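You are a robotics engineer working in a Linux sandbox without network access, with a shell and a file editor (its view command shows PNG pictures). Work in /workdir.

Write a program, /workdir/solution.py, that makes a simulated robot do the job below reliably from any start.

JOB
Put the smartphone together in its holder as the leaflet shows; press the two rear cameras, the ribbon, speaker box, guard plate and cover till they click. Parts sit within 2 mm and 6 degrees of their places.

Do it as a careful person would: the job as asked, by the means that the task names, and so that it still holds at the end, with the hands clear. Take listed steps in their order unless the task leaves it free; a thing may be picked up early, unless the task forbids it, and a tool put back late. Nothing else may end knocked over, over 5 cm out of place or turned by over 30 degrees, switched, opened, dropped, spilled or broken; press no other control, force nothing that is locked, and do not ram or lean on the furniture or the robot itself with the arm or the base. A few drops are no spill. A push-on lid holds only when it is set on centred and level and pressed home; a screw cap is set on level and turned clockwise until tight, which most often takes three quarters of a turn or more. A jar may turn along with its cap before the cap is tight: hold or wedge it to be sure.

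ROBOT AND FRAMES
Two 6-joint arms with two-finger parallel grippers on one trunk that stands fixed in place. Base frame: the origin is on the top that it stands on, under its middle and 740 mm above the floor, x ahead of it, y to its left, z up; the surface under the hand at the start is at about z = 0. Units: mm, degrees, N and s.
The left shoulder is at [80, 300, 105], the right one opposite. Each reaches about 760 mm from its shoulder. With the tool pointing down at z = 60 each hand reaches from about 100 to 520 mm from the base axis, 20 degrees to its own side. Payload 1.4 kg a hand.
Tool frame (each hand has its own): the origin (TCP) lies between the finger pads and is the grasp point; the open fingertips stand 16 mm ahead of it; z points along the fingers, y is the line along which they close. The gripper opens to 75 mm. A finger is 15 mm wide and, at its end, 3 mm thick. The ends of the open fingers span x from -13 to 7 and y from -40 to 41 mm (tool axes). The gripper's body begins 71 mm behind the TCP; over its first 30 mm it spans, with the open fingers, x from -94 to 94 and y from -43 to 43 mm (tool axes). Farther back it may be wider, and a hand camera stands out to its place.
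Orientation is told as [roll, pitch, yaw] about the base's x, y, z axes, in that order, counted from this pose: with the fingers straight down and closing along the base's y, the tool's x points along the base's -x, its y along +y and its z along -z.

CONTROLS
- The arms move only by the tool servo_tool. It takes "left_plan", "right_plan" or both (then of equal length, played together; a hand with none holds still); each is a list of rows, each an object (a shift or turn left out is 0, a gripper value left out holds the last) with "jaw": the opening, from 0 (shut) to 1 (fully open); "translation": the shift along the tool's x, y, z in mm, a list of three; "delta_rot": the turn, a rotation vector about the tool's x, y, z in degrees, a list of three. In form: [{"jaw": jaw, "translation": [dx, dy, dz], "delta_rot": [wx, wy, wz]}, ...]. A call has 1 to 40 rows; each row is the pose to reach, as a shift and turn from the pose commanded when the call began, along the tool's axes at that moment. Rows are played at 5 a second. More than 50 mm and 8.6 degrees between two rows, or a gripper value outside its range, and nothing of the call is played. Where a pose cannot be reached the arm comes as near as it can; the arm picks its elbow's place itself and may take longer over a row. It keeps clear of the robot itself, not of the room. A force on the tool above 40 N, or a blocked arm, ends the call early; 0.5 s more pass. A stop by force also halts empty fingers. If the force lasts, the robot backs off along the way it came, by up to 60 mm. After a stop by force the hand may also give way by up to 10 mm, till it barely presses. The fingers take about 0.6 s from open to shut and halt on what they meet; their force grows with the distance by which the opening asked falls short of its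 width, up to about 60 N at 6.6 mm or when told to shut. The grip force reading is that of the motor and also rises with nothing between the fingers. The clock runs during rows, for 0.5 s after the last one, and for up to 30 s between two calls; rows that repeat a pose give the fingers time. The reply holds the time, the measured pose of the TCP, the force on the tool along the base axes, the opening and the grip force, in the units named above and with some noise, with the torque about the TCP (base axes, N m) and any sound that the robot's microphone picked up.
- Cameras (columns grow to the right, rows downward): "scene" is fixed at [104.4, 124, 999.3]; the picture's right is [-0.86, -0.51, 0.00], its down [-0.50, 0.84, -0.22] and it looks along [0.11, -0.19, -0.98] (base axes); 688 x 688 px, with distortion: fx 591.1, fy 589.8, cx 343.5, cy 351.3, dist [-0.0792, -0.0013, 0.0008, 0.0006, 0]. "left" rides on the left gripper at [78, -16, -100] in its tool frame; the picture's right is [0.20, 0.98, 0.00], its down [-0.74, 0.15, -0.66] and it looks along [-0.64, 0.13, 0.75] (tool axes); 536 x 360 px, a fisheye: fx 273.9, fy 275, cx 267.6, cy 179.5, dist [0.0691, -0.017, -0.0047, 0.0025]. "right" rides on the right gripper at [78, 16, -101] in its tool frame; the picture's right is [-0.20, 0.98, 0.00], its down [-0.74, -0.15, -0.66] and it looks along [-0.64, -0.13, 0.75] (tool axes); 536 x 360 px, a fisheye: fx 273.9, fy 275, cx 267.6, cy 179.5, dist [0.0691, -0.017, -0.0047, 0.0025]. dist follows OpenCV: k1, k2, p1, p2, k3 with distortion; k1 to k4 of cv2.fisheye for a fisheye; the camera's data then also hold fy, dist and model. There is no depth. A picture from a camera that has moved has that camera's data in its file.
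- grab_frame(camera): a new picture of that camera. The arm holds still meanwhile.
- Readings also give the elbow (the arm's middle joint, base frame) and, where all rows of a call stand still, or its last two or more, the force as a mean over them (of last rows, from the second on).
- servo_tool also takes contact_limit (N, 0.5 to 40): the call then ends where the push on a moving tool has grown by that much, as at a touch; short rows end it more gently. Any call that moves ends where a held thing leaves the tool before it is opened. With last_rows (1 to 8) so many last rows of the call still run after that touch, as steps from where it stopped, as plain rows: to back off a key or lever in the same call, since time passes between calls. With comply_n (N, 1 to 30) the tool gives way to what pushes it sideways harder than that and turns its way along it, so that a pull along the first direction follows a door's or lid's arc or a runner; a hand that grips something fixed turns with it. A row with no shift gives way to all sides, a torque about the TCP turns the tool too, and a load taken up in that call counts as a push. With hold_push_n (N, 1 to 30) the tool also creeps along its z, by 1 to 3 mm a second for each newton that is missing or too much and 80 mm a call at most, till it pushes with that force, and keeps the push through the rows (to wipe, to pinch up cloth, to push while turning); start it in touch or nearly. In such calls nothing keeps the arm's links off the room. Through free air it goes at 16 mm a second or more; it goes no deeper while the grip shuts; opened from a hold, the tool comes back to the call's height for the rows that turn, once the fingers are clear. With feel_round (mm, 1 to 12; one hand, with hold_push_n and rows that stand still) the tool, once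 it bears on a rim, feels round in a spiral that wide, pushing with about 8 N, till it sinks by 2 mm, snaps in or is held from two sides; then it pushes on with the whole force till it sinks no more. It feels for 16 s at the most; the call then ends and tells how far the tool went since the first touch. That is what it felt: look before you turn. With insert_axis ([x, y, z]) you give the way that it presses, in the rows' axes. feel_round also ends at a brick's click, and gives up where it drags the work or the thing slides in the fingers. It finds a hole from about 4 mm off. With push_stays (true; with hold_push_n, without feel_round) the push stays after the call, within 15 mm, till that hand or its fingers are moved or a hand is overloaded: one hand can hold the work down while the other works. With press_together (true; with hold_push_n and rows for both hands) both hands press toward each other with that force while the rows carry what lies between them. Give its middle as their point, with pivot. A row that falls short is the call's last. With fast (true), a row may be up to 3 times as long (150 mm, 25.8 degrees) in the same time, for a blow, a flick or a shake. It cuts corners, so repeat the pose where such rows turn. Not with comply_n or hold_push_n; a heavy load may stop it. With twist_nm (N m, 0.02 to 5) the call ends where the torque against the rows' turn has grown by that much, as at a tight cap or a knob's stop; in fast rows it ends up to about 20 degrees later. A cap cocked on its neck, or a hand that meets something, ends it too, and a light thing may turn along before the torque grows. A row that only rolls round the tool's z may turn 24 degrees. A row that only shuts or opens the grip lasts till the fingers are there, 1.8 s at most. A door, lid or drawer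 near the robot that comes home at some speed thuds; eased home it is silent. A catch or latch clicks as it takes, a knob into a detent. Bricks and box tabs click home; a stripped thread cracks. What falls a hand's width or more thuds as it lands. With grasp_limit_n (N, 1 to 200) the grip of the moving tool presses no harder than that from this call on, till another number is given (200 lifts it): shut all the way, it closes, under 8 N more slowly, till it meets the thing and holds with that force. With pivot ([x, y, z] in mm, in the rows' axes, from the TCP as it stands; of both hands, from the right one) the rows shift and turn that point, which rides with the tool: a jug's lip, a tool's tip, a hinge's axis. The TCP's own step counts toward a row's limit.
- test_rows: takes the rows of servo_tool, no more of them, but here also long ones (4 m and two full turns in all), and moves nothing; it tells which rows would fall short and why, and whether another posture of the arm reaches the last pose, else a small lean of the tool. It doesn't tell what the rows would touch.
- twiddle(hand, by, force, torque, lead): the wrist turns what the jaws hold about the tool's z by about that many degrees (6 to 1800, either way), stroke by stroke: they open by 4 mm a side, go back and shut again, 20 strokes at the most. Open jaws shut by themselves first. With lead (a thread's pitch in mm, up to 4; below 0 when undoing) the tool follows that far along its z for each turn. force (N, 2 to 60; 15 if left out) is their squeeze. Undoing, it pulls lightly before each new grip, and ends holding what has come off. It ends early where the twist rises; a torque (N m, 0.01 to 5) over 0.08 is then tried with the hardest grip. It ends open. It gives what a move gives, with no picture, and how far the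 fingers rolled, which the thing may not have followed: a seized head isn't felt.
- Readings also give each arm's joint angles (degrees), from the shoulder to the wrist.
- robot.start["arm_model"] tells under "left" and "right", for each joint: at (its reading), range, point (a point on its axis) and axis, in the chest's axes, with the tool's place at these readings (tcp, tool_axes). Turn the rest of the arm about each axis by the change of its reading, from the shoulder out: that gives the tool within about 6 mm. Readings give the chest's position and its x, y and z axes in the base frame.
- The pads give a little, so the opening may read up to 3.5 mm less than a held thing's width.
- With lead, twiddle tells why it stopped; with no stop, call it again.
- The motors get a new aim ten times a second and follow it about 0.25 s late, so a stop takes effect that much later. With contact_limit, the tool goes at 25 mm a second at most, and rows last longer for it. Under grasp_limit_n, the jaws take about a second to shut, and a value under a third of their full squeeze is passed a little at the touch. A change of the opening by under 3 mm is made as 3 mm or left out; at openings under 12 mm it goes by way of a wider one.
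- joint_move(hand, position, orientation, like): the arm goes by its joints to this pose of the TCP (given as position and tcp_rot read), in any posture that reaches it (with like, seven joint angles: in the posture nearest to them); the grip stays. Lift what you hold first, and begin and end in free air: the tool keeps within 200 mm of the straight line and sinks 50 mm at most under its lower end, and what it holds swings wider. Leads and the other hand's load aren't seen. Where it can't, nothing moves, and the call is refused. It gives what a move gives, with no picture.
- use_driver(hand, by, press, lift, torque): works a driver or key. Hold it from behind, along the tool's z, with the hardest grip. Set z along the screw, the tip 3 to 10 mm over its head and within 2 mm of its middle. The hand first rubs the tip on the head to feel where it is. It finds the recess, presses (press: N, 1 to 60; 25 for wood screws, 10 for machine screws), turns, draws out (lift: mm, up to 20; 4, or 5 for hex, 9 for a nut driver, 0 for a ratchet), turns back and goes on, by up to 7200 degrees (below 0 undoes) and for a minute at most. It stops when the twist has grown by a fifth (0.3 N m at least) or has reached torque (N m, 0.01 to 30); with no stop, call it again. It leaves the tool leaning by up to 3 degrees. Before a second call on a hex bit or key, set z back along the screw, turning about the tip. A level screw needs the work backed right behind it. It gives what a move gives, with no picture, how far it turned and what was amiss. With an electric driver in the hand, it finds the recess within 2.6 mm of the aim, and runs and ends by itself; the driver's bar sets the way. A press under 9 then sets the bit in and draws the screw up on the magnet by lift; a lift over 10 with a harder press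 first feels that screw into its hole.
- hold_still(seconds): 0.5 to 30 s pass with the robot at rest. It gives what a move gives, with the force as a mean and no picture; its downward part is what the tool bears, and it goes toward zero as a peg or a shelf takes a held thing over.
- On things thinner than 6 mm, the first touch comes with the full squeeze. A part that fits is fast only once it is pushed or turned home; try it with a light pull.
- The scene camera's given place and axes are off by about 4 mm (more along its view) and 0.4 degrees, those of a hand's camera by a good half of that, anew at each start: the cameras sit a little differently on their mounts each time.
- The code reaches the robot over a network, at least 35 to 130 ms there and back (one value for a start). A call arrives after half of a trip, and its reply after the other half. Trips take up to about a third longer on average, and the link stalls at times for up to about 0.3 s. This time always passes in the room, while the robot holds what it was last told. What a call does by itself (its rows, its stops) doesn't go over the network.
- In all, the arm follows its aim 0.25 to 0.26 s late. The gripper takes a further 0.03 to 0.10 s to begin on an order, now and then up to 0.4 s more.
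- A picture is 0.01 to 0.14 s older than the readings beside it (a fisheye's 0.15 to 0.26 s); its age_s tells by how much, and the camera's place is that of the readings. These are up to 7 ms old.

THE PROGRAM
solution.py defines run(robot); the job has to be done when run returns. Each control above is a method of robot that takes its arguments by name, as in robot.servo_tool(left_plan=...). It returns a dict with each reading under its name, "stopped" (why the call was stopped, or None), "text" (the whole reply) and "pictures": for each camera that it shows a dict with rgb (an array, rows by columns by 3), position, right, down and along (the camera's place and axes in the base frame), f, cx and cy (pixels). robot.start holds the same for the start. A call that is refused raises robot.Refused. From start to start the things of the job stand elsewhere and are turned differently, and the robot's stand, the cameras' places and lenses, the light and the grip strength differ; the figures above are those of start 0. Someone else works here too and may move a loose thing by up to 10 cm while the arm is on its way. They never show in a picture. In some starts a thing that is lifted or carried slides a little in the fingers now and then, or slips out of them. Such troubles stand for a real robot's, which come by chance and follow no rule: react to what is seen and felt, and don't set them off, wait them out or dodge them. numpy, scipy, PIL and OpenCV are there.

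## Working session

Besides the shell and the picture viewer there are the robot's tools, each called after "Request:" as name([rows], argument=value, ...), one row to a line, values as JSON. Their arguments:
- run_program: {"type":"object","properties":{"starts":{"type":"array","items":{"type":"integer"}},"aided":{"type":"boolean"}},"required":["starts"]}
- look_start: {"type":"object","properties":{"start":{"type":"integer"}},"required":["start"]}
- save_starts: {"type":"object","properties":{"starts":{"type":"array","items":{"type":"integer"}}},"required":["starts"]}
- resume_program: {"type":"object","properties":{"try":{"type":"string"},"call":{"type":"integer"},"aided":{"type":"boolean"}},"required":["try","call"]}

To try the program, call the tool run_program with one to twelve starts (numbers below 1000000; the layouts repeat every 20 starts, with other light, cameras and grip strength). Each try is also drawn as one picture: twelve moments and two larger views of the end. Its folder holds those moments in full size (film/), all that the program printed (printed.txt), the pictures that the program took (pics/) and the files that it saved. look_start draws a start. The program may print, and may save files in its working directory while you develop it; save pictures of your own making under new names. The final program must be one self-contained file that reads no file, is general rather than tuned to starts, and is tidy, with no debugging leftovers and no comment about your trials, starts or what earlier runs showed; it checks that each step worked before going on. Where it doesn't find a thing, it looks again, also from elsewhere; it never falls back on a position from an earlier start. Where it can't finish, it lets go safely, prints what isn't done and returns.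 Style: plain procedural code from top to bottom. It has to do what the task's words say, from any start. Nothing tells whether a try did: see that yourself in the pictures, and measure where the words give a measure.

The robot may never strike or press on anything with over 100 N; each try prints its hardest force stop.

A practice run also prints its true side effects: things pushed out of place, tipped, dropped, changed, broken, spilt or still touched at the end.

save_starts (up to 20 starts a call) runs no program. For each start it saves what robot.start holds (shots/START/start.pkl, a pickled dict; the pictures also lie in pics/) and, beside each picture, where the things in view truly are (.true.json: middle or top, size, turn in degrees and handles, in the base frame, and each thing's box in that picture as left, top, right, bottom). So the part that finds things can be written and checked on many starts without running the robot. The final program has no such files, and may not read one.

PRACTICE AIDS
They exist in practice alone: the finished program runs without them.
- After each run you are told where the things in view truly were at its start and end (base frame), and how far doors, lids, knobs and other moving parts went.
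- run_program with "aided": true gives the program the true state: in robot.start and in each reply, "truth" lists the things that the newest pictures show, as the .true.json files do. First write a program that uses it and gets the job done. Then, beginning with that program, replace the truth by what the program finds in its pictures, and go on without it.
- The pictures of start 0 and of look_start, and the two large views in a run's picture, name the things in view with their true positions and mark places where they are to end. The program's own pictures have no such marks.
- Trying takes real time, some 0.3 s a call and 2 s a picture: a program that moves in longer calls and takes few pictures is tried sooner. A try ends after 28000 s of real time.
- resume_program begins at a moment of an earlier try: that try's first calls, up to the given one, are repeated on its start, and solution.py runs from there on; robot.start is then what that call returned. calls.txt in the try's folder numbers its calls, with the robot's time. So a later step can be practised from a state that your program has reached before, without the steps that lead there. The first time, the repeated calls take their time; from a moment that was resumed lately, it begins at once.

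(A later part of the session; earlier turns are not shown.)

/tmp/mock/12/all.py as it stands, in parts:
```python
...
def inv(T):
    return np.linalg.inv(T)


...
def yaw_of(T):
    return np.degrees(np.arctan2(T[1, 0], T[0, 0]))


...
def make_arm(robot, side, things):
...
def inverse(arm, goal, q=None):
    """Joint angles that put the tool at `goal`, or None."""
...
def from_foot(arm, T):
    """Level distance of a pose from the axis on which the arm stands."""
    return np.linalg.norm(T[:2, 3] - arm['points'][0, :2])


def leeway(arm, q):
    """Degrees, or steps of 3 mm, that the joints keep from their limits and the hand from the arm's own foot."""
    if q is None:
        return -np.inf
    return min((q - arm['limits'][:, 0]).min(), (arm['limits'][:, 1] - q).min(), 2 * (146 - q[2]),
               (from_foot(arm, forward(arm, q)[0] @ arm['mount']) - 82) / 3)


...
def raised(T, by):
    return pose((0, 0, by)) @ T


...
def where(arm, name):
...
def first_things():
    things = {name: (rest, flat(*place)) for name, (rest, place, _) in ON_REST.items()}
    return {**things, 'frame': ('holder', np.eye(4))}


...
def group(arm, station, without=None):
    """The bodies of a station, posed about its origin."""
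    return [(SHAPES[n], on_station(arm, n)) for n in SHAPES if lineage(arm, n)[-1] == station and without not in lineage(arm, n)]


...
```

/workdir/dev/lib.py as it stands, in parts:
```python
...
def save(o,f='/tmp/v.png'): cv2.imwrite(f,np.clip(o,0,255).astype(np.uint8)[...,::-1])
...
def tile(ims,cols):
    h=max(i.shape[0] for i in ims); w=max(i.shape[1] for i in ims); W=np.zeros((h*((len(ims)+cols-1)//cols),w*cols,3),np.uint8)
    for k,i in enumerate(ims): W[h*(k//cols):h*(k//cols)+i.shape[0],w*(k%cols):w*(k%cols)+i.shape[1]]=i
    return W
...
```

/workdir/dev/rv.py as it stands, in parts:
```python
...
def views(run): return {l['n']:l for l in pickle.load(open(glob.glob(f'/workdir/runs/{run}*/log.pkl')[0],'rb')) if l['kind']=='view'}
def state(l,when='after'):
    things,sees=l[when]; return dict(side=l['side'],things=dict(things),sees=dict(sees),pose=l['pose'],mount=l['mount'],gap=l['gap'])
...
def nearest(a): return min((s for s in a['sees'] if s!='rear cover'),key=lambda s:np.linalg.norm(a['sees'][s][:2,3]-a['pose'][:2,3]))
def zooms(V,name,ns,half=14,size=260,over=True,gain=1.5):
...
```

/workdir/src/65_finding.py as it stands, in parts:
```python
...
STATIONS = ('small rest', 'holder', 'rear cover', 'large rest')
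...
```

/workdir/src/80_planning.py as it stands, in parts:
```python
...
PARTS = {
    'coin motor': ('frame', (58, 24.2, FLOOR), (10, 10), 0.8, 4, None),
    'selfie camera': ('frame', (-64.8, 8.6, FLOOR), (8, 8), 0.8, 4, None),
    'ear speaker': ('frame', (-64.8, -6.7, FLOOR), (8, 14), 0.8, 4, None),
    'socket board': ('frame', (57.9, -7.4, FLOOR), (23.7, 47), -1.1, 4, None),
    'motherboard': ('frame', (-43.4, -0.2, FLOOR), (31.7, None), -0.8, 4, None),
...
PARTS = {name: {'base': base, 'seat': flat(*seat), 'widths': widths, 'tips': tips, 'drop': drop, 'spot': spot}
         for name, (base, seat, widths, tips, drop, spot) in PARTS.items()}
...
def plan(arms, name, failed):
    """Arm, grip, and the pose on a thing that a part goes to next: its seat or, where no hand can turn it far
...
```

View /workdir/start0/pics/000_scene.png

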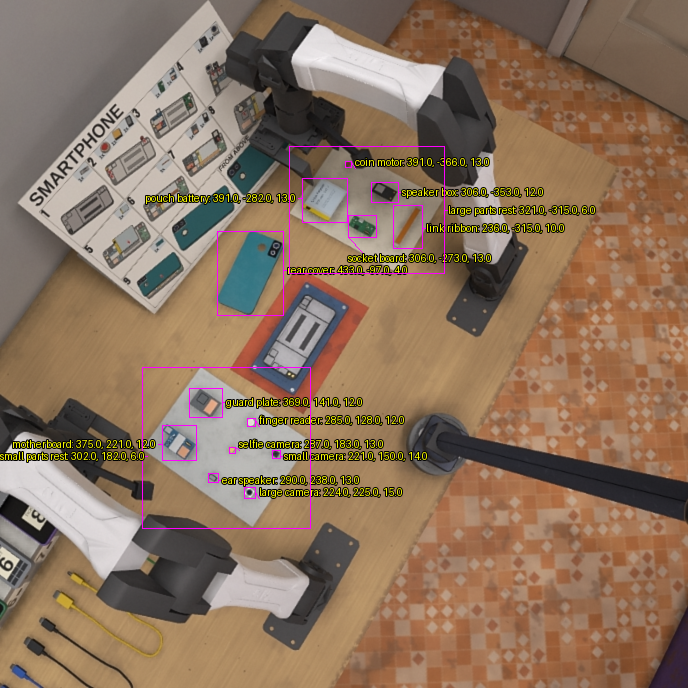

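```bash
cd /workdir && cat dev/mock.py dev/pl.py dev/lib.py dev/rv.py dev/gr.py dev/ex.py
```

```text
"""Kinematic mock of the robot, to catch code errors: python dev/mock.py LAYOUT [event ...]
events: slip:PART  move:THING:dx,dy,dyaw  off:PART:dx,dy,dyaw  only:PART,PART  mute:PART"""
import sys, os, pickle
os.makedirs('/tmp/mock', exist_ok=True); N = int(sys.argv[1]); EV = [e.split(':') for e in sys.argv[2:]]
os.makedirs('/tmp/mock/%d' % N, exist_ok=True); os.chdir('/tmp/mock/%d' % N)
import glob
exec(compile(''.join(open(f).read() for f in sorted(glob.glob('/workdir/src/[0-9]*.py')) + ['/workdir/dev/harness.py', '/workdir/dev/spies.py']), 'all.py', 'exec'))
open('all.py', 'w').write(''.join(open(f).read() for f in sorted(glob.glob('/workdir/src/[0-9]*.py')) + ['/workdir/dev/harness.py', '/workdir/dev/spies.py']))
def full(p): return [n for n in SHAPES if p in n][0]
def event(kind, name):
    for e in EV:
        if e[0] == kind and full(e[1]) == name: EV.remove(e); return [float(x) for x in e[2].split(',')] if len(e) > 2 else [0]
class Mock:
    class Refused(Exception): pass
    def __init__(s):
        s.start = pickle.load(open(f'/workdir/shots/{N}/start.pkl', 'rb')); Ls = pickle.load(open('/workdir/dev/layouts.pkl', 'rb'))
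        s.things = first_things(); s.arms = {k: make_arm(s, k, s.things) for k in ('left', 'right')}; s.t = 0; s.snapped = set()
        sees = {st: Ls[N, st] for st in STATIONS}
        for a in s.arms.values(): a['sees'] = sees; a['gap'] = 75.0
        s.W = s.arms['left']; s.rng = np.random.default_rng(1); s.rays = None
    def world(s, n): return where(s.arms[lineage(s.W, n)[-1]] if lineage(s.W, n)[-1] in s.arms else s.W, n)
    def reply(s, text='', stopped=None):
        r = {'text': text, 'stopped': stopped, 'time_s': s.t, 'pictures': {}}
        for k, a in s.arms.items():
            r.update({k + '_position': a['pose'][:3, 3].tolist(), k + '_tcp_rot': Rotation.from_matrix((a['pose'] @ DOWN)[:3, :3]).as_euler('xyz', degrees=True).tolist(),
                      k + '_finger_gap': a['gap'], k + '_contact_force': [0, 0, 0], k + '_joint angles': np.insert(a['joints'], 2, 0).tolist()})
        return r
    def land(s, name, T):
        p = PARTS[name]; s.things.pop(name, None); seat = s.world(p['base']) @ p['seat']; d = inv(seat) @ T; e = event('off', name)
        if e: d = flat(e[0], e[1], 0, e[2]); s.things[name] = p['base'], p['seat'] @ d @ pose((0, 0, 0.6)); return
        if np.linalg.norm(d[:2, 3]) < 1: s.things[name] = p['base'], raised(p['seat'], 1.2 * bool(p['spot'])); return
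        H = s.world('holder'); bodies = [(SHAPES[n], inv(H) @ s.world(n)) for n in SHAPES if n != name and lineage(s.W, n)[-1] not in s.arms]
        s.things[name] = 'holder', lying_pose(bodies, name, inv(H) @ T); print('   mock: landed', name, show(s.world(name)))
    def servo_tool(s, left_plan=None, right_plan=None, **o):
        side = 'left' if left_plan else 'right'; a = s.arms[side]; rows = left_plan or right_plan; T0 = forward(a, a['aim'])[0]; text = ''; prev = np.zeros(6)
        assert 1 <= len(rows) <= 40
        for k, row in enumerate(rows):
            cur = np.r_[row['translation'], row['delta_rot']]; s.t += 0.2
            if np.linalg.norm(cur[:3] - prev[:3]) > 50 or np.linalg.norm(turn_of(inv(pose(turn=prev[3:])) @ pose(turn=cur[3:]))) > 8.6: print('REFUSED'); raise s.Refused('row too long')
            prev = cur; a['aim'] = inverse(a, T0 @ pose(cur[:3], cur[3:]), a['aim']); band = friction(a, a['joints'])
            q = np.clip(a['joints'], a['aim'] - band, a['aim'] + band); q = q + (q != a['joints']) * s.rng.normal(size=6) * 0.03
            tip = apply(forward(a, q)[0], (1.35, 0, TIP))
            if a['gap'] < 1:
                for n, p in PARTS.items():
                    if lineage(s.W, n)[-1] == 'holder' and np.linalg.norm(s.world(n)[:2, 3] - apply(a['pose'], (1.35, 0, TIP))[:2]) < 3.5 and n == LAST.get('tag'):
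                        top = s.world(n)[2, 3] + (p['spot'] or (0, 0, 2.5))[2]; deep = top - tip[2]
                        if deep > 0: T = raised(forward(a, q)[0], deep); q = inverse(a, T, q) if deep < 1.5 else a['joints']
                        if deep > 8 and p['spot'] and n not in s.snapped and not event('mute', n) and np.linalg.norm(gap_to(s.things[n][1], p['seat'])[:2]) < 1: s.snapped.add(n); s.things[n] = p['base'], p['seat']; text += '\nheard: snap'
                        if 0 < deep < 8 and abs(a['aim'] - q)[0] > 0.4: s.things[n] = p['base'], raised(p['seat'], 1.2 * bool(p['spot'] and n not in s.snapped))
            a['joints'] = q; a['pose'] = forward(a, q)[0]; h = held_by(a)
            if h and k == 6 and np.linalg.norm(cur[:3]) > 40 and event('slip', h): s.land(h, s.world(h)); a['aim'] = q; a['gap'] = max(0, a['gap'] - 1.7); return s.reply('', 'the held thing left the tool')
            if 'jaw' in row:
                g = row['jaw'] * 75
                if h and g > a['gap'] + 1.5: s.land(h, s.world(h)); h = None
                if not h and g < a['gap']:
                    for n, p in PARTS.items():
                        d = inv(a['pose']) @ s.world(n); w = p['widths'][int(abs(d[1, 1]) > 0.7)]
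                        if w and g < w < a['gap'] and abs(d[1, 3]) < 3 and abs(d[0, 3]) < (55 if n == 'rear cover' else 9) and 8 < d[2, 3] < (45 if n == 'rear cover' else 19) and n not in s.snapped and n == LAST.get('tag'):
                            d[1, 3] = 0; s.things[n] = side, d; a['gap'] = w - 1.1; h = n
                if not h: a['gap'] = max(0, g - 0.3) if g < 74 else 75.0
        e = LAST.get('tag') and event('move', LAST['tag'])
        if e:
            n = LAST['tag']; T = flat(e[0], e[1]) @ s.world(n) @ flat(0, 0, 0, e[2])
            if n in s.things: s.land(n, T)
            else: s.W['sees'][n] = T
        return s.reply(text)
    def joint_move(s, hand, position, orientation, like):
        a = s.arms[hand]; a['aim'] = a['joints'] = np.delete(like, 2); a['pose'] = forward(a, a['aim'])[0]; return s.reply()
    def grab_frame(s, camera):
        p = dict(s.start['pictures'][camera])
        if camera != 'scene':
            a = s.arms[camera]; C = a['pose'] @ a['mount']
            if s.rays is None: s.rays = rays_of(p, np.stack(np.meshgrid(np.arange(536), np.arange(360)), -1).astype(float))
            bodies = [(SHAPES[n], inv(C) @ s.world(n)) for n in SHAPES if np.linalg.norm(s.world(n)[:2, 3] - a['pose'][:2, 3]) < 280] + hand_bodies(a)
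            im = cast(s.rays, bodies)[0][..., :3].astype(np.float32); im = cv2.GaussianBlur(im ** 2, (0, 0), 0.8) ** 0.5
            p['rgb'] = np.clip(im + s.rng.normal(size=im.shape) * 2, 0, 255).astype(np.uint8)
        return {'text': '', 'pictures': {camera: p}}
only = [[full(p) for p in e[1].split(',')] for e in EV if e[0] == 'only']; M = Mock(); _install = install
def install(arms, name):
    if only and name not in only[0]:
        for things in (M.things, arms[0]['things']): things[name] = PARTS[name]['base'], PARTS[name]['seat']
        M.snapped.add(name); return True
    return _install(arms, name)
run(M)
for n, p in PARTS.items():
    d = gap_to(inv(M.world(p['base']) @ p['seat']) @ M.world(n), np.eye(4))
    if abs(d).max() > 0.1: print('WRONG', n, d)
import sys; sys.path.insert(0,'/workdir/dev')
from lib import *
Ls=pickle.load(open('dev/layouts.pkl','rb'))
class R: pass
for n in range(20):
    r=R(); r.start=pickle.load(open(f'shots/{n}/start.pkl','rb')); things=first_things()
    arms=[make_arm(r,s,things) for s in ('left','right')]
    t=time.time()
    for a in arms: a['sees']={s:Ls[n,s] for s in ('holder','small rest','large rest','rear cover')}; a['parked']=True
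    out=[]
    for name,p in PARTS.items():
      for k in range(2):
        try: a,g,base,seat=plan(arms,name,[])
        except RuntimeError: out.append(name[:4]+':NONE'); break
        c=strain(a,name,g['tool'])+strain(a,base,seat@g['tool'])
        out.append('%s%d%s%s/%.0f'%(a['side'][0].upper(),g['key'][1],'%+d'%g['key'][2] if g['key'][2] else '','p%d'%g['key'][3] if g['key'][3] else '',drop_height(a,name,base,seat@g['tool'],g['width']))+('(%.0f)'%c if c>4.5 else '')+('>%s'%[*seat[:2,3].tolist(),round(yaw_of(seat))] if base=='holder' else ''))
        for b in arms: b['parked']=b is not a
        things[name]=(base,seat)
        if base!='holder': break
      things[name]=(p['base'],p['seat'])
    print(n,' '.join(out),'%.0fs'%(time.time()-t))
import glob,pickle,sys,time
for _f in sorted(glob.glob('/workdir/src/[0-9]*.py')): exec(compile(open(_f).read(),_f,'exec'))
np.set_printoptions(suppress=True,linewidth=200,precision=2)
def save(o,f='/tmp/v.png'): cv2.imwrite(f,np.clip(o,0,255).astype(np.uint8)[...,::-1])
def render(view,bodies):
    h,w=view['image'].shape[:2]; uv=np.stack(np.meshgrid(np.arange(w),np.arange(h)),-1).astype(float)
    return cast(rays_of(view['lens'],uv),bodies)[0]
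def zoom_pixels(view,P,half,n=300,up=None):
    """pixels of a virtual pinhole zoom on camera-frame point P"""
    z=np.array(P,float); z=z/np.linalg.norm(z); up=np.array([0,1,0.]) if up is None else up; x=np.cross(z,up); x/=np.linalg.norm(x); y=np.cross(z,x)
    hw,hh=(half,half) if np.isscalar(half) else half
    u,v=np.meshgrid(np.linspace(-hw,hw,int(n*hw/hh)),np.linspace(-hh,hh,n))
    return project(view['lens'],np.array(P)+u[...,None]*x+v[...,None]*y)
def gam(o,gain=1.2): return np.clip(255*(np.maximum(o[...,:3],0)*gain/255.)**0.75,0,255).astype(np.uint8)
def pair(view,bodies,P,half,n=300,up=None):
    uv=zoom_pixels(view,P,half,n,up); return gam(sample(view['image'],uv)),gam(cast(rays_of(view['lens'],uv),bodies)[0])
def overlay(view,bodies,P,half,n=300,up=None,gain=1.2):
    uv=zoom_pixels(view,P,half,n,up); a=gam(sample(view['image'],uv),gain); c=cast(rays_of(view['lens'],uv),bodies)[0]
    e=(abs(np.diff(c,axis=0,append=c[-1:])).sum(2)+abs(np.diff(c,axis=1,append=c[:,-1:])).sum(2))>12
    a[e]=(a[e]*0.4+np.array([0,255,0])*0.6); return a
def tile(ims,cols):
    h=max(i.shape[0] for i in ims); w=max(i.shape[1] for i in ims); W=np.zeros((h*((len(ims)+cols-1)//cols),w*cols,3),np.uint8)
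    for k,i in enumerate(ims): W[h*(k//cols):h*(k//cols)+i.shape[0],w*(k%cols):w*(k%cols)+i.shape[1]]=i
    return W
def ortho(v,O,xr,yr,z,res):
    x,y=np.meshgrid(np.arange(*xr,res),np.arange(yr[1],yr[0],-res)); X=apply(inv(v['C'])@O,np.stack([x,y,x*0+z],-1)); uv=project(v['view']['lens'],X).astype(np.float32)
    o=sample(v['view']['image'],uv); m=cv2.remap(v['view']['free'].astype(np.float32),uv[...,0],uv[...,1],cv2.INTER_LINEAR); r=np.linalg.norm(X,axis=-1); h=apply(inv(O),v['C'][:3,3])[2]-z
    return o,m*(h/r*130/r)**6
def stack(vs,O,xr,yr,z,res,gain=1.5,step=10):
    a=[ortho(v,O,xr,yr,z,res) for v in vs]; o=sum(i*w[...,None] for i,w in a)/(sum(w for i,w in a)[...,None]+1e-12); o=gam(o,gain).copy()
    for x in range(int(np.ceil(xr[0]/step))*step,xr[1],step):
        cv2.putText(o,str(x),(int((x-xr[0])/res)-8,12),0,0.4,(255,255,0),1)
        for y in range(int(np.ceil(yr[0]/step))*step,yr[1],step): c=(int((x-xr[0])/res),int((yr[1]-y)/res)); cv2.circle(o,c,1,(0,255,0),-1); cv2.putText(o,str(y),(0,c[1]),0,0.4,(255,255,0),1)
    return o
def load_pic(f):
    import json
    p=json.load(open(f[:-4]+'.json')); p['rgb']=cv2.imread(f)[...,::-1].copy(); return p
"""view helper: python dev/rv.py RUN part n1,n2,... [half] -> zooms on the part (after state), plain and overlaid"""
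import sys; sys.path.insert(0,'/workdir/dev')
from lib import *
def views(run): return {l['n']:l for l in pickle.load(open(glob.glob(f'/workdir/runs/{run}*/log.pkl')[0],'rb')) if l['kind']=='view'}
def state(l,when='after'):
    things,sees=l[when]; return dict(side=l['side'],things=dict(things),sees=dict(sees),pose=l['pose'],mount=l['mount'],gap=l['gap'])
def vw(l,a): return view_of({**l['pic'],'rgb':cv2.imdecode(l['jpg'],1)} if 'jpg' in l else l['pic'],a['pose']@a['mount'],hand_bodies(a))
def scene(a,v,st): return [(SHAPES[n],inv(v['camera'])@where(a,n)) for n in SHAPES if lineage(a,n)[-1] in (st,a['side'])]+v['blockers']
def nearest(a): return min((s for s in a['sees'] if s!='rear cover'),key=lambda s:np.linalg.norm(a['sees'][s][:2,3]-a['pose'][:2,3]))
def zooms(V,name,ns,half=14,size=260,over=True,gain=1.5):
    ims=[]
    for n in ns:
        l=V[min(V,key=lambda k:abs(k-n))]; a=state(l); v=vw(l,a); st=lineage(a,name)[-1] if name!='tip' else None
        if st in (None,a['side']): st=nearest(a)
        P=apply(inv(v['camera']),where(a,name)[:3,3] if name!='tip' else apply(a['pose'],(0,0,TIP)))
        ims.append(gam(sample(v['image'],zoom_pixels(v,P,half,size)),gain).copy()); cv2.putText(ims[-1],str(l['n']),(3,14),0,0.5,(255,255,0),1)
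        if over: ims.append(overlay(v,scene(a,v,st),P,half,size,gain=gain))
    return ims
if __name__=='__main__':
    V=views(sys.argv[1]); ims=[]
    for arg in sys.argv[2:]:
        name,ns,half=(arg.split(':')+['14'])[:3]; name=([n for n in SHAPES if name in n]+['tip'])[0]
        ims+=zooms(V,name,[int(n) for n in ns.split(',')],float(half))
    save(tile(ims,6 if len(ims)>4 else 4))
"""per part: gap, force, true tilt while held; true tilt / yaw after the drop"""
import sys,re; sys.path.insert(0,'/workdir/dev')
from rv import *
rows={}
for d in sorted(sum([glob.glob(f'/workdir/runs/{r}*') for r in sys.argv[1:]],[])):
    C={l['n']:l for l in pickle.load(open(d+'/log.pkl','rb')) if l['kind']=='call'}; held=None
    for line in open(d+'/trace.txt'):
        n=int(line[1:line.index(']')])
        if '==' in line: name=line.split('== ')[1].strip()
        if ' plan ' in line: side=line.split()[2]; key=re.search(r'\((.*)\)',line).group(1).replace(' ','')
        m=re.search(r'held ([\d.]+) \[(.*)\] gap ([\d.]+) TRUE tilt (\d+)',line)
        if m: r=C[max(k for k in C if k<=n)]['rep']; held='%s/%.0fN up%.1f t%s'%(m.group(3),r[side+'_finger_force'],float(m.group(2).split()[2]),m.group(4))
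        m=re.search(r'examined.*TRUE tilt (\d+).*yaw (.*)',line)
        if m and held: rows.setdefault(name,[]).append(held+'>%s,%d'%(m.group(1),wrap(float(m.group(2))))); held=None
for k,v in rows.items(): print('%-9s'%k[:9],' | '.join(v))
import sys,re; sys.path.insert(0,'/workdir/dev')
from rv import *
def exams(d):
    V={l['n']:l for l in pickle.load(open(d+'/log.pkl','rb')) if l['kind']=='view'}
    for line in open(d+'/trace.txt'):
        m=re.match(r'\[(\d+)\]\s+examined',line)
        if m:
            n=int(m.group(1)); l2,l1=V[n],V[n-2]; name=l2['tag']; a2,a1=state(l2),state(l1)
            v2,v1=vw(l2,a2),vw(l1,a1); v1['camera']=where(a2,'frame')@inv(where(a1,'frame'))@v1['camera']
            a2['things'][name]=(PARTS[name]['base'],PARTS[name]['seat'])
            yield n,name,a2,[v1,v2],line[line.index('TRUE'):].strip() if 'TRUE' in line else ''
if __name__=='__main__':
  for d in sorted(sum([glob.glob(f'/workdir/runs/{r}*') for r in sys.argv[1:]],[])):
    print(d)
    for n,name,a,vs,tr in exams(d):
        out=''
        for spread in ((1,1,0.01,0.01,0.01,3),(1,1,1,0.01,0.01,3)):
            b={**a,'things':dict(a['things'])}
            T,sh=track(b,vs,name,'holder',spread,4); put(b,name,T); o=offset_of(b,name); out+=' %.2f %-28s'%(sh,o[[0,1,2,5]])
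        print('%4d %-14s'%(n,name),out,tr)
```

```bash
cd /workdir && cut -c1-150 runs/028_start4/trace.txt | head -110; grep -h GRIP runs/029_*/trace.txt | grep ' A ' | cut -c1-140
```

```text
[9] spot small rest [320. 289.   0.] [302.   292.35  -0.2    0.3    1.52 -79.47]
[14] spot holder [305.  59.   0.] [291.17  63.66   3.11   0.79   0.91 -86.78]
[19] spot rear cover [461. -15.   0.] [ 443.39    5.37    0.      0.      0.   -171.95]
[24] spot large rest [ 280. -203.    0.] [ 274.39 -194.81    0.      0.      0.    -68.04]
[24] == coin motor
[24]   plan right (180, 0, 0) frame 
[32]   brought [ 0.33 -0.57  0.95 -0.47 -0.45 -0.75] calls 4
[39]   held 0.36 [-0.01 -0.02 -0.05  0.07  1.08 -0.  ] gap 8.8 TRUE tilt 0 z [22.0, 25.0] yaw -1.0
[47]   brought [-0.05 -0.08 -0.35  0.08  0.01  0.26] calls 8
[47]   held 0.56 [-0.02 -0.02  0.31 -0.03  2.39 -0.  ] gap 8.8 TRUE tilt 1 z [17.0, 20.0] yaw -1.0
[53]   examined 0.44 [ 0.2   0.06  0.02 -0.03  0.03  0.  ] TRUE tilt 0 z [11.0, 14.0] yaw -1.0
[53] == selfie camera
[53]   plan left (0, 0, 0) frame 
[67]   brought [-0.32  0.2   0.75  0.71 -0.03 -0.05] calls 8
[74]   held 0.65 [ 0.02  0.   -0.05 -0.01  2.59  0.  ] gap 6.8 TRUE tilt 2 z [23.0, 26.0] yaw 0.0
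[86]   brought [ 0.04  0.12  0.55 -0.41  0.25  0.65] calls 12
[86]   held 0.42 [ 0.01  0.    0.2  -0.06  0.74  0.02] gap 6.8 TRUE tilt 1 z [15.0, 18.0] yaw -1.0
[92]   examined 0.93 [ 0.54 -0.09 -0.03 -0.13 -0.28 -0.23] TRUE tilt 0 z [11.0, 14.0] yaw 0.0
[92] == ear speaker
[92]   plan left (0, 0, 0) frame 
[100]   brought [-0.56  0.12  0.41 -0.05  0.14  0.18] calls 4
[107]   held 0.75 [ 0.13 -0.02  1.8   0.49  2.66 -0.14] gap 13.2 TRUE tilt 5 z [23.0, 27.0] yaw -1.0
[117]   brought [ 0.15  0.05 -0.41  0.31  0.11 -0.47] calls 10
[117]   held 0.51 [ 0.12 -0.05  1.8  -0.1  -0.53  0.07] gap 13.2 TRUE tilt 8 z [16.0, 20.0] yaw 0.0
[123]   examined 0.57 [ 1.02  0.22 -0.09 -0.13  0.27 -0.49] TRUE tilt 32 z [11.0, 18.0] yaw -2.0
[123]   NUDGE
[129]   touched [-0.64  0.64 -0.74  0.45  0.13 -0.  ] calls 2 F [-4.8  4.4 -0.6]
[137]   examined 0.63 [ 0.43 -0.23 -0.06 -0.02 -0.32  0.57] TRUE tilt 0 z [11.0, 14.0] yaw 0.0
[137] == socket board
[137]   plan right (90, 0, 0) frame 
[149]   brought [ 0.73 -0.76 -0.09 -0.    0.09 -0.2 ] calls 6
[156]   held 0.67 [-0.05  0.03 -0.03  0.38 -0.08  0.13] gap 22.9 TRUE tilt 1 z [23.0, 27.0] yaw 0.0
[162]   brought [ 0.1  -0.08 -0.32  0.35  0.26  0.02] calls 6
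[162]   held 0.70 [-0.06 -0.01  0.09  0.79  0.15  0.18] gap 22.9 TRUE tilt 1 z [18.0, 22.0] yaw 0.0
[168]   examined 0.90 [-0.05 -0.26  0.03  0.72 -0.16 -0.23] TRUE tilt 0 z [11.0, 14.0] yaw 0.0
[168] == motherboard
[168]   plan left (90, 0, 0) frame 
[180]   brought [ 0.89  0.37 -0.16 -0.02 -0.09 -0.02] calls 6
[187]   held 0.74 [ 0.    0.07 -0.06  1.1  -0.38 -0.26] gap 30.8 TRUE tilt 1 z [22.0, 26.0] yaw 0.0
[207]   brought [-0.07 -0.12 -0.49  0.09 -0.43  0.09] calls 20
[207]   held 0.78 [-0.05  0.09 -0.03  1.26 -0.67 -0.12] gap 30.8 TRUE tilt 2 z [16.0, 21.0] yaw 0.0
[213]   examined 0.89 [-0.04 -0.07  0.01  0.47 -0.42 -0.02] TRUE tilt 0 z [11.0, 14.0] yaw 0.0
[213] == small camera
[213]   plan left (0, 0, 0) frame 
[223]   brought [ 0.29 -0.49  0.04  0.03  0.04 -0.06] calls 6
[230]   held 0.31 [-0.    0.02 -0.28  0.03  2.44 -0.03] gap 8.8 TRUE tilt 0 z [24.0, 30.0] yaw 0.0
[246]   brought [ 0.09 -0.19 -0.22 -0.09  0.32  0.26] calls 16
[246]   held 0.13 [-0.01  0.   -0.19 -0.04  0.74  0.01] gap 8.8 TRUE tilt 2 z [16.0, 23.0] yaw 0.0
[252]   examined 0.38 [-0.39 -0.91  1.67 -0.27 -0.05  3.  ] TRUE tilt 0 z [13.0, 19.0] yaw 0.0
[252]   press
[258]   touched [-0.94 -0.43 -0.06 -0.03  0.16 -0.14] calls 2 F [-5.1  5.3 -1. ]
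[259]    >> heard: snap
[261] == large camera
[261]   plan left (0, 0, 12) frame 
[271]   brought [ 0.32  1.19 -0.16  0.13  0.05  0.26] calls 6
[278]   held 0.81 [ 1.26  0.15 -0.5  -1.03 -6.43  0.13] gap 12.1 TRUE tilt 1 z [25.0, 32.0] yaw 0.0
[288]   brought [ 0.2  -0.25 -0.48 -0.4  -0.52 -0.06] calls 10
[288]   held 0.91 [ 1.45  0.16 -0.82 -1.23 -7.99  0.05] gap 12.1 TRUE tilt 7 z [17.0, 26.0] yaw 0.0
[294]   examined 0.82 [ 0.2   0.11  1.22 -0.11 -0.31 -1.28] TRUE tilt 0 z [13.0, 20.0] yaw -1.0
[294]   press
[300]   touched [-0.87 -1.11 -0.86  0.04  0.01 -0.14] calls 2 F [-4.7  4.8 -0.9]
[301]    >> heard: snap
[303] == pouch battery
[303]   plan right (90, 0, 0) frame 
[317]   brought [-0.11 -0.12 -0.2  -0.17  0.1   0.13] calls 8
[324]   held 0.79 [-0.1  -0.1   0.35  0.59 -0.17  0.18] gap 68.2 TRUE tilt 1 z [19.0, 25.0] yaw 0.0
[334]   brought [ 0.1   0.04 -0.25  0.62  0.4   0.02] calls 10
[334]   held 0.81 [-0.1  -0.05  0.25  0.57 -0.25  0.24] gap 68.2 TRUE tilt 1 z [14.0, 19.0] yaw 0.0
[340]   examined 0.89 [-0.02  0.07  0.04  0.04 -0.28  0.18] TRUE tilt 0 z [11.0, 16.0] yaw 0.0
[340] == link ribbon
[340]   plan right (180, 0, 0) frame 
[348]   brought [ 0.51 -0.08  0.92  0.16 -0.14 -0.04] calls 4
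[355]   held 0.60 [-2.16  0.05 -1.74 -0.67  4.24  0.85] gap 8.4 TRUE tilt 20 z [26.0, 33.0] yaw 0.0
[369]   brought [ 0.11  0.28  0.2  -0.09 -0.14  0.03] calls 14
[369]   held 0.52 [-0.05  0.16  0.58 -0.45 -2.17  0.15] gap 8.4 TRUE tilt 21 z [16.0, 29.0] yaw -1.0
[391]   brought [-0.31 -0.12  0.43 -0.52 -0.33  0.04] calls 22
[391]   held 0.42 [ 0.    0.13 -0.04 -0.46 -2.15  0.46] gap 8.1 TRUE tilt 23 z [15.0, 25.0] yaw 0.0
[397]   examined 0.90 [ 0.36 -0.03  0.94 -0.09 -0.31 -0.84] TRUE tilt 0 z [15.0, 18.0] yaw -1.0
[397]   press
[403]   touched [-0.4   1.16 -0.88 -0.16  0.1   0.14] calls 2 F [-2.4 -7.5 -1. ]
[404]    >> heard: snap
[406] == guard plate
[406]   plan left (90, 0, 0) frame 
[420]   brought [-0.54 -0.11  0.65 -0.73  0.04  0.14] calls 8
[427]   held 0.64 [ 0.04 -0.07  0.15  0.26  0.02  0.27] gap 31.2 TRUE tilt 0 z [27.0, 30.0] yaw 1.0
[439]   brought [0.16 0.2  0.22 0.16 0.29 0.14] calls 12
[439]   held 0.66 [ 0.04 -0.03  0.05  0.38 -0.13  0.19] gap 31.2 TRUE tilt 0 z [19.0, 21.0] yaw 0.0
[445]   examined 0.67 [ 0.07 -0.07  0.91 -0.06 -0.02 -0.13] TRUE tilt 0 z [16.0, 18.0] yaw 0.0
[445]   press
[451]   touched [-0.51 -0.84 -0.56 -0.08  0.01  0.04] calls 2 F [-3.8  6.2 -1.1]
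[453]    >> heard: snap
[455] == speaker box
[455]   plan right (180, 0, 0) frame 
[463]   brought [-0.95  0.42  0.39 -0.12  0.03  0.05] calls 2
[470]   held 0.72 [-0.   -0.02  1.07  1.52 -0.17 -0.02] gap 42.0 TRUE tilt 2 z [27.0, 31.0] yaw -1.0
[484]   brought [ 0.03 -0.01  0.02 -0.17  0.09 -0.12] calls 14
[484]   held 0.76 [-0.06  0.    1.06  1.66  0.3   0.02] gap 42.0 TRUE tilt 1 z [20.0, 23.0] yaw 0.0
[490]   examined 0.77 [-0.08  0.14  1.14 -0.15  0.4   0.07] TRUE tilt 0 z [16.0, 18.0] yaw 0.0
[490]   press
[496]   touched [-1.32  0.18 -1.18 -0.28  0.01 -0.02] calls 2 F [-4.5 -6.8 -1.7]
[498]    >> heard: snap
[500] == finger reader
[500]   plan left (0, 0, 0) guard plate 
[508]   brought [ 0.04 -0.58  0.12 -0.2  -0.16 -0.23] calls 2
[515]   held 0.40 [-0.19  0.01 -1.87  0.04 -4.67 -0.  ] gap 11.9 TRUE tilt 0 z [28.0, 31.0] yaw 0.0
[519]   brought [-0.32  0.04 -0.34  0.13  0.14  0.03] calls 4
[519]   held 0.69 [-0.2   0.14 -1.08 -0.18 -5.68 -0.02] gap 11.9 TRUE tilt 5 z [20.0, 24.0] yaw -1.0
[525]   examined 0.76 [-0.39  0.4   0.02 -0.05 -0.01  0.  ] TRUE tilt 0 z [16.0, 19.0] yaw -1.0
[525] == rear cover
[525]   plan right (180, 0, -12) frame 
[32] GRIP selfie A 0 miss 0.8 0.2 -0.6 gap 7.0 F 22.4 22.2 up 1.0 tilt 5 5 [18.0, 22.0]
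[123] GRIP coin A 0 miss -0.0 0.6 -0.3 gap 9.0 F 13.1 13.4 up 1.3 tilt 9 8 [17.0, 21.0]
[220] GRIP link A 0 miss 0.9 -0.5 -0.3 gap 8.8 F 19.8 19.4 up 0.1 tilt 11 11 [15.0, 20.0]
[28] GRIP selfie A 180 miss 0.7 0.1 0.3 gap 6.7 F 44.9 45.2 up 0.3 tilt 3 4 [19.0, 23.0]
[179] GRIP coin A 0 miss 0.4 -0.5 0.4 gap 9.1 F 11.8 12.3 up 0.2 tilt 8 8 [16.0, 20.0]
[282] GRIP link A 0 miss 0.5 0.2 -0.2 gap 9.4 F 17.0 17.3 up 0.3 tilt 0 0 [15.0, 18.0]
[40] GRIP selfie A 0 miss -0.0 -0.3 0.2 gap 6.9 F 39.4 39.4 up 0.7 tilt 5 5 [18.0, 21.0]
[99] GRIP ear A 0 miss -0.9 0.8 -0.2 gap 13.2 F 14.1 14.4 up 1.9 tilt 6 6 [19.0, 23.0]
[224] GRIP coin A 0 miss 0.1 0.2 0.5 gap 8.6 F 0.1 25.2 up -0.2 tilt 0 0 [17.0, 20.0]
[99] GRIP ear A 0 miss 0.1 -0.0 -0.1 gap 13.3 F 13.3 13.7 up -0.3 tilt 0 0 [17.0, 20.0]
[80] GRIP ear A 180 miss -0.3 0.9 0.4 gap 13.1 F 14.4 13.7 up 0.8 tilt 5 5 [17.0, 22.0]
[44] GRIP selfie A 0 miss -0.0 0.1 0.3 gap 6.9 F 43.4 42.9 up 0.1 tilt 0 0 [17.0, 20.0]
[88] GRIP ear A 0 miss 0.5 0.4 -1.3 gap 13.5 F 9.8 11.1 up 0.5 tilt 3 2 [18.0, 21.0]
[191] GRIP coin A 0 miss -0.6 0.9 -2.4 gap 8.9 F 20.0 19.7 up 1.5 tilt 7 6 [17.0, 21.0]
```

```bash
cd /workdir && cat > /tmp/p6.py <<'EOF'
import sys; sys.path.insert(0,'/workdir/dev')
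from lib import *
Ls=pickle.load(open('dev/layouts.pkl','rb'))
class R: pass
for n in range(20):
    r=R(); r.start=pickle.load(open(f'shots/{n}/start.pkl','rb')); things=first_things()
    arms=[make_arm(r,s,things) for s in ('left','right')]
    for a in arms: a['sees']={s:Ls[n,s] for s in STATIONS}; a['parked']=True
    out=[]
    for name,p in PARTS.items():
        a,g,base,seat=plan(arms,name,[])
        l=[min(leeway(a,inverse(a,raised(T,h))) for h in (0,12)) for T in (where(a,name)@g['tool'],where(a,base)@seat@g['tool'])]
        if min(l)<9 or base=='holder' or g['key'][3]: out.append('%s %s%s%s %.0f/%.0f'%(name[:5],a['side'][0],str(g['key'][1:]).replace(' ',''),'>T'*(base=='holder'),*l))
        for b in arms: b['parked']=b is not a
        things[name]=(p['base'],p['seat'])
    print(n,[tuple(np.r_[Ls[n,s][:2,3],yaw_of(Ls[n,s])].round().astype(int).tolist()) for s in ('small rest','holder','large rest')],' | '.join(out))
print(arms[0]['limits'])
EOF
python /tmp/p6.py; grep -A12 '== mother' runs/028_start6/trace.txt | cut -c1-140
```

```text
0 [(303, 182, -92), (295, -46, -90), (321, -315, -90)] link  r(180,0,0) 8/28
1 [(318, 206, -92), (300, -36, -90), (309, -296, -88)] link  r(180,0,0) 4/27
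2 [(275, 306, -107), (300, 63, -90), (269, -194, -85)] small l(180,0,24) 12/11 | large l(90,0,0) 7/28
3 [(223, 103, -60), (282, -141, -90), (276, -416, -100)] link  r(0,0,12) 23/9 | rear  r(180,0,0) 8/31
4 [(304, 290, -83), (305, 59, -90), (268, -199, -73)] large l(0,0,0) 6/29 | link  r(180,0,0) 3/15 | rear  r(180,0,-12) 22/29
5 [(270, -25, -110), (246, -291, -90), (181, -511, -110)] link  r(0,0,0) 20/7
6 [(248, 91, -70), (295, -141, -90), (261, -384, -105)] mothe l(90,0,0) 32/8 | link  r(0,0,24) 12/11
7 [(358, 94, -98), (286, -150, -90), (271, -409, -107)] mothe l(90,0,0) 16/7 | large l(0,0,-12) 36/24 | link  r(0,0,12) 13/12 | rear  r(0,20,0) 15/8
8 [(233, 11, -89), (291, -245, -90), (260, -469, -87)] 
9 [(305, 199, -75), (295, -41, -90), (316, -296, -87)] link  r(180,0,0) 6/27
10 [(242, -2, -67), (291, -241, -90), (252, -485, -121)] 
11 [(308, 221, -88), (295, -36, -90), (346, -300, -107)] 
12 [(326, 171, -98), (305, -91, -90), (296, -366, -73)] link  r(0,0,24) 19/6 | rear  r(0,0,0)>T 12/14
13 [(241, -27, -66), (236, -291, -90), (166, -532, -121)] link  r(0,0,12) 26/6
14 [(242, 183, -84), (300, -91, -90), (359, -331, -98)] large l(90,0,0) 5/16 | rear  r(180,0,-12) 15/38
15 [(373, 221, -83), (291, -36, -90), (337, -304, -112)] rear  r(180,0,-12) 12/37
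16 [(341, 227, -66), (295, -36, -90), (356, -270, -86)] 
17 [(304, 205, -112), (286, -41, -90), (320, -290, -66)] link  r(0,0,0)>T 20/8 | rear  r(180,0,-12) 20/38
18 [(255, 298, -79), (295, 50, -90), (247, -184, -82)] ear s l(0,0,0) 9/31 | small l(90,0,0) 5/27 | large l(90,0,32)>T 9/35 | link  r(180,0,0) 7/17 | rear  l(180,0,0)>T 28/8
19 [(205, 20, -59), (286, -236, -90), (327, -465, -80)] 
[[-148.  173.]
 [ -88.  118.]
 [   2.  175.]
 [ -88.   88.]
 [   2.  178.]
 [-118.  118.]]
[156] == motherboard
[156]   plan left (90, 0, 0) frame 
[166]   brought [-0.21  0.13  0.05  0.1  -0.25  0.1 ] calls 4
[173]   plan left (90, 0, 0) frame 
[177]   plan left (90, 0, 0) frame 
[181]   plan left (90, 0, 0) frame 
[185]   plan left (90, 0, 0) frame 
[189]   plan left (90, 0, 0) frame 
[193]   plan left (90, 0, 0) frame 
[197]   plan left (90, 0, 0) frame 
[201]   plan left (90, 0, 0) frame 
[205]   plan left (90, 0, 0) frame 
[209]   plan left (90, 0, 0) frame 
```

```bash
cd /workdir && cat > /tmp/p6b.py <<'EOF'
import sys; sys.path.insert(0,'/workdir/dev')
from rv import *
class R: pass
for run in ('028_start6','028_start2','028_start4','028_start12','028_start17','028_start18'):
    V=views(run); n=int(run.split('start')[1]); r=R(); r.start=pickle.load(open(f'shots/{n}/start.pkl','rb'))
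    arms={s:make_arm(r,s,first_things()) for s in ('left','right')}
    rows=[]
    for k,l in V.items():
        a=state(l); 
        if len(a['sees'])<4: continue
        st=nearest(a); A=arms[l['side']]; T=a['sees'][st]; rad=l['pose'][:2,3]-A['points'][0,:2]; d=np.linalg.norm(rad); rad/=d
        rows.append((l['side'][0],d,np.degrees(T[:2,2]@rad),np.degrees(T[:2,2]@(-rad[1],rad[0])),l['joints'][3],l['pose'][2,3]))
    for s in 'lr':
        R_=np.array([x[1:] for x in rows if x[0]==s and x[5]<60])
        print(run,s,' '.join('%d:%.1f/%.1f'%(lo,*np.median(R_[(R_[:,0]>=lo)&(R_[:,0]<lo+50),1:3],0)) for lo in range(100,550,50) if ((R_[:,0]>=lo)&(R_[:,0]<lo+50)).any()))
    if run=='028_start6':
        for k in (172,176,180): 
            l=V[min(V,key=lambda j:abs(j-k))]; a=state(l); A={**arms['left'],**a}; p=PARTS['motherboard']; g=where(A,'frame')@p['seat']@inv(a['things']['motherboard'][1])
            print(k,l['joints'],inverse(A,raised(g,12)),inverse(A,raised(g,4)),from_foot(A,g))
EOF
python /tmp/p6b.py
```

```text
028_start6 l 200:3.9/1.1 250:4.0/0.8 400:3.5/0.5
028_start6 r 200:0.9/1.7 250:0.8/0.9 300:0.5/0.5 400:0.1/0.4
172 [53.77 48.55 49.87 85.67 89.63 52.09] [53.47 56.57 40.46 86.58 89.43 52.58] [53.47 56.2  42.98 84.43 89.43 52.58] 450.4803336933379
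176 [53.25 48.47 49.83 85.34 89.53 52.27] [53.42 56.98 39.8  86.89 89.32 52.58] [53.42 56.59 42.36 84.72 89.32 52.58] 451.177017355706
180 [53.2  48.27 50.15 85.7  89.39 52.3 ] [53.41 56.73 40.21 86.82 89.22 52.6 ] [53.41 56.36 42.74 84.66 89.22 52.6 ] 450.3039194107989
028_start2 l 100:-0.7/1.1 200:0.1/1.1 250:-0.1/1.9 300:-0.4/1.9
028_start2 r 100:3.7/-1.7 150:4.0/-1.3 200:3.8/-1.5 250:4.0/-0.3 350:3.4/-1.3
028_start4 l 150:0.1/-1.6 200:0.6/-1.6 250:0.8/-0.9 300:0.9/-0.9
028_start4 r 150:-2.9/-0.4 200:-2.6/0.6 300:-2.7/0.6 350:-3.1/0.3 400:-3.4/0.1 450:-3.1/-0.2
028_start12 l 200:-5.7/0.5 250:-5.8/0.5 350:-5.6/-0.5 400:-6.3/-0.1
028_start12 r 150:-0.7/2.6 200:-1.1/2.1 250:-1.1/1.4 300:-1.2/1.2
028_start17 l 150:-1.1/2.1 200:-1.2/1.8 250:-1.2/1.6 300:-1.2/1.6 350:-1.7/2.0
028_start17 r 150:-0.1/1.2 200:-0.7/0.1 250:-0.2/0.9 300:-0.5/0.2 350:-0.5/0.1 450:-0.5/0.3
028_start18 l 100:-1.7/1.4 150:-2.3/0.7 200:-2.4/0.6 250:-2.5/0.3 300:-2.5/0.7 350:-2.4/-4.1 400:-1.6/-0.5 500:-3.4/0.1
028_start18 r 100:-0.1/-0.6 150:0.1/-0.4 200:0.1/-0.4 250:0.2/-0.3 300:0.2/-0.3 350:-0.2/-0.6 400:-0.3/-0.6
```

```bash
cd /workdir && cat > /tmp/sc.py <<'EOF'
import sys,re; sys.path.insert(0,'/workdir/dev')
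from rv import *
name=sys.argv[1]; ims=[]
for run in sys.argv[2:]:
    V=views(run); ns=[n for n,l in V.items() if l['tag']==name]
    ex=[int(m.group(1)) for line in open(glob.glob(f'/workdir/runs/{run}*/trace.txt')[0]) for m in [re.match(r'\[(\d+)\]\s+(examined|!! examine)',line)] if m and int(m.group(1)) in ns]
    if not ex: ex=[ns[-1]]
    ims+=zooms(V,name,[ns[1]],11,220,True,2.2)+zooms(V,name,[ex[0]-2,ex[0]],11,220,True,2.2)
save(tile(ims,6))
EOF
python /tmp/sc.py 'small camera' 028_start4 028_start17 028_start18 028_start12
```

```text
(no output)
```

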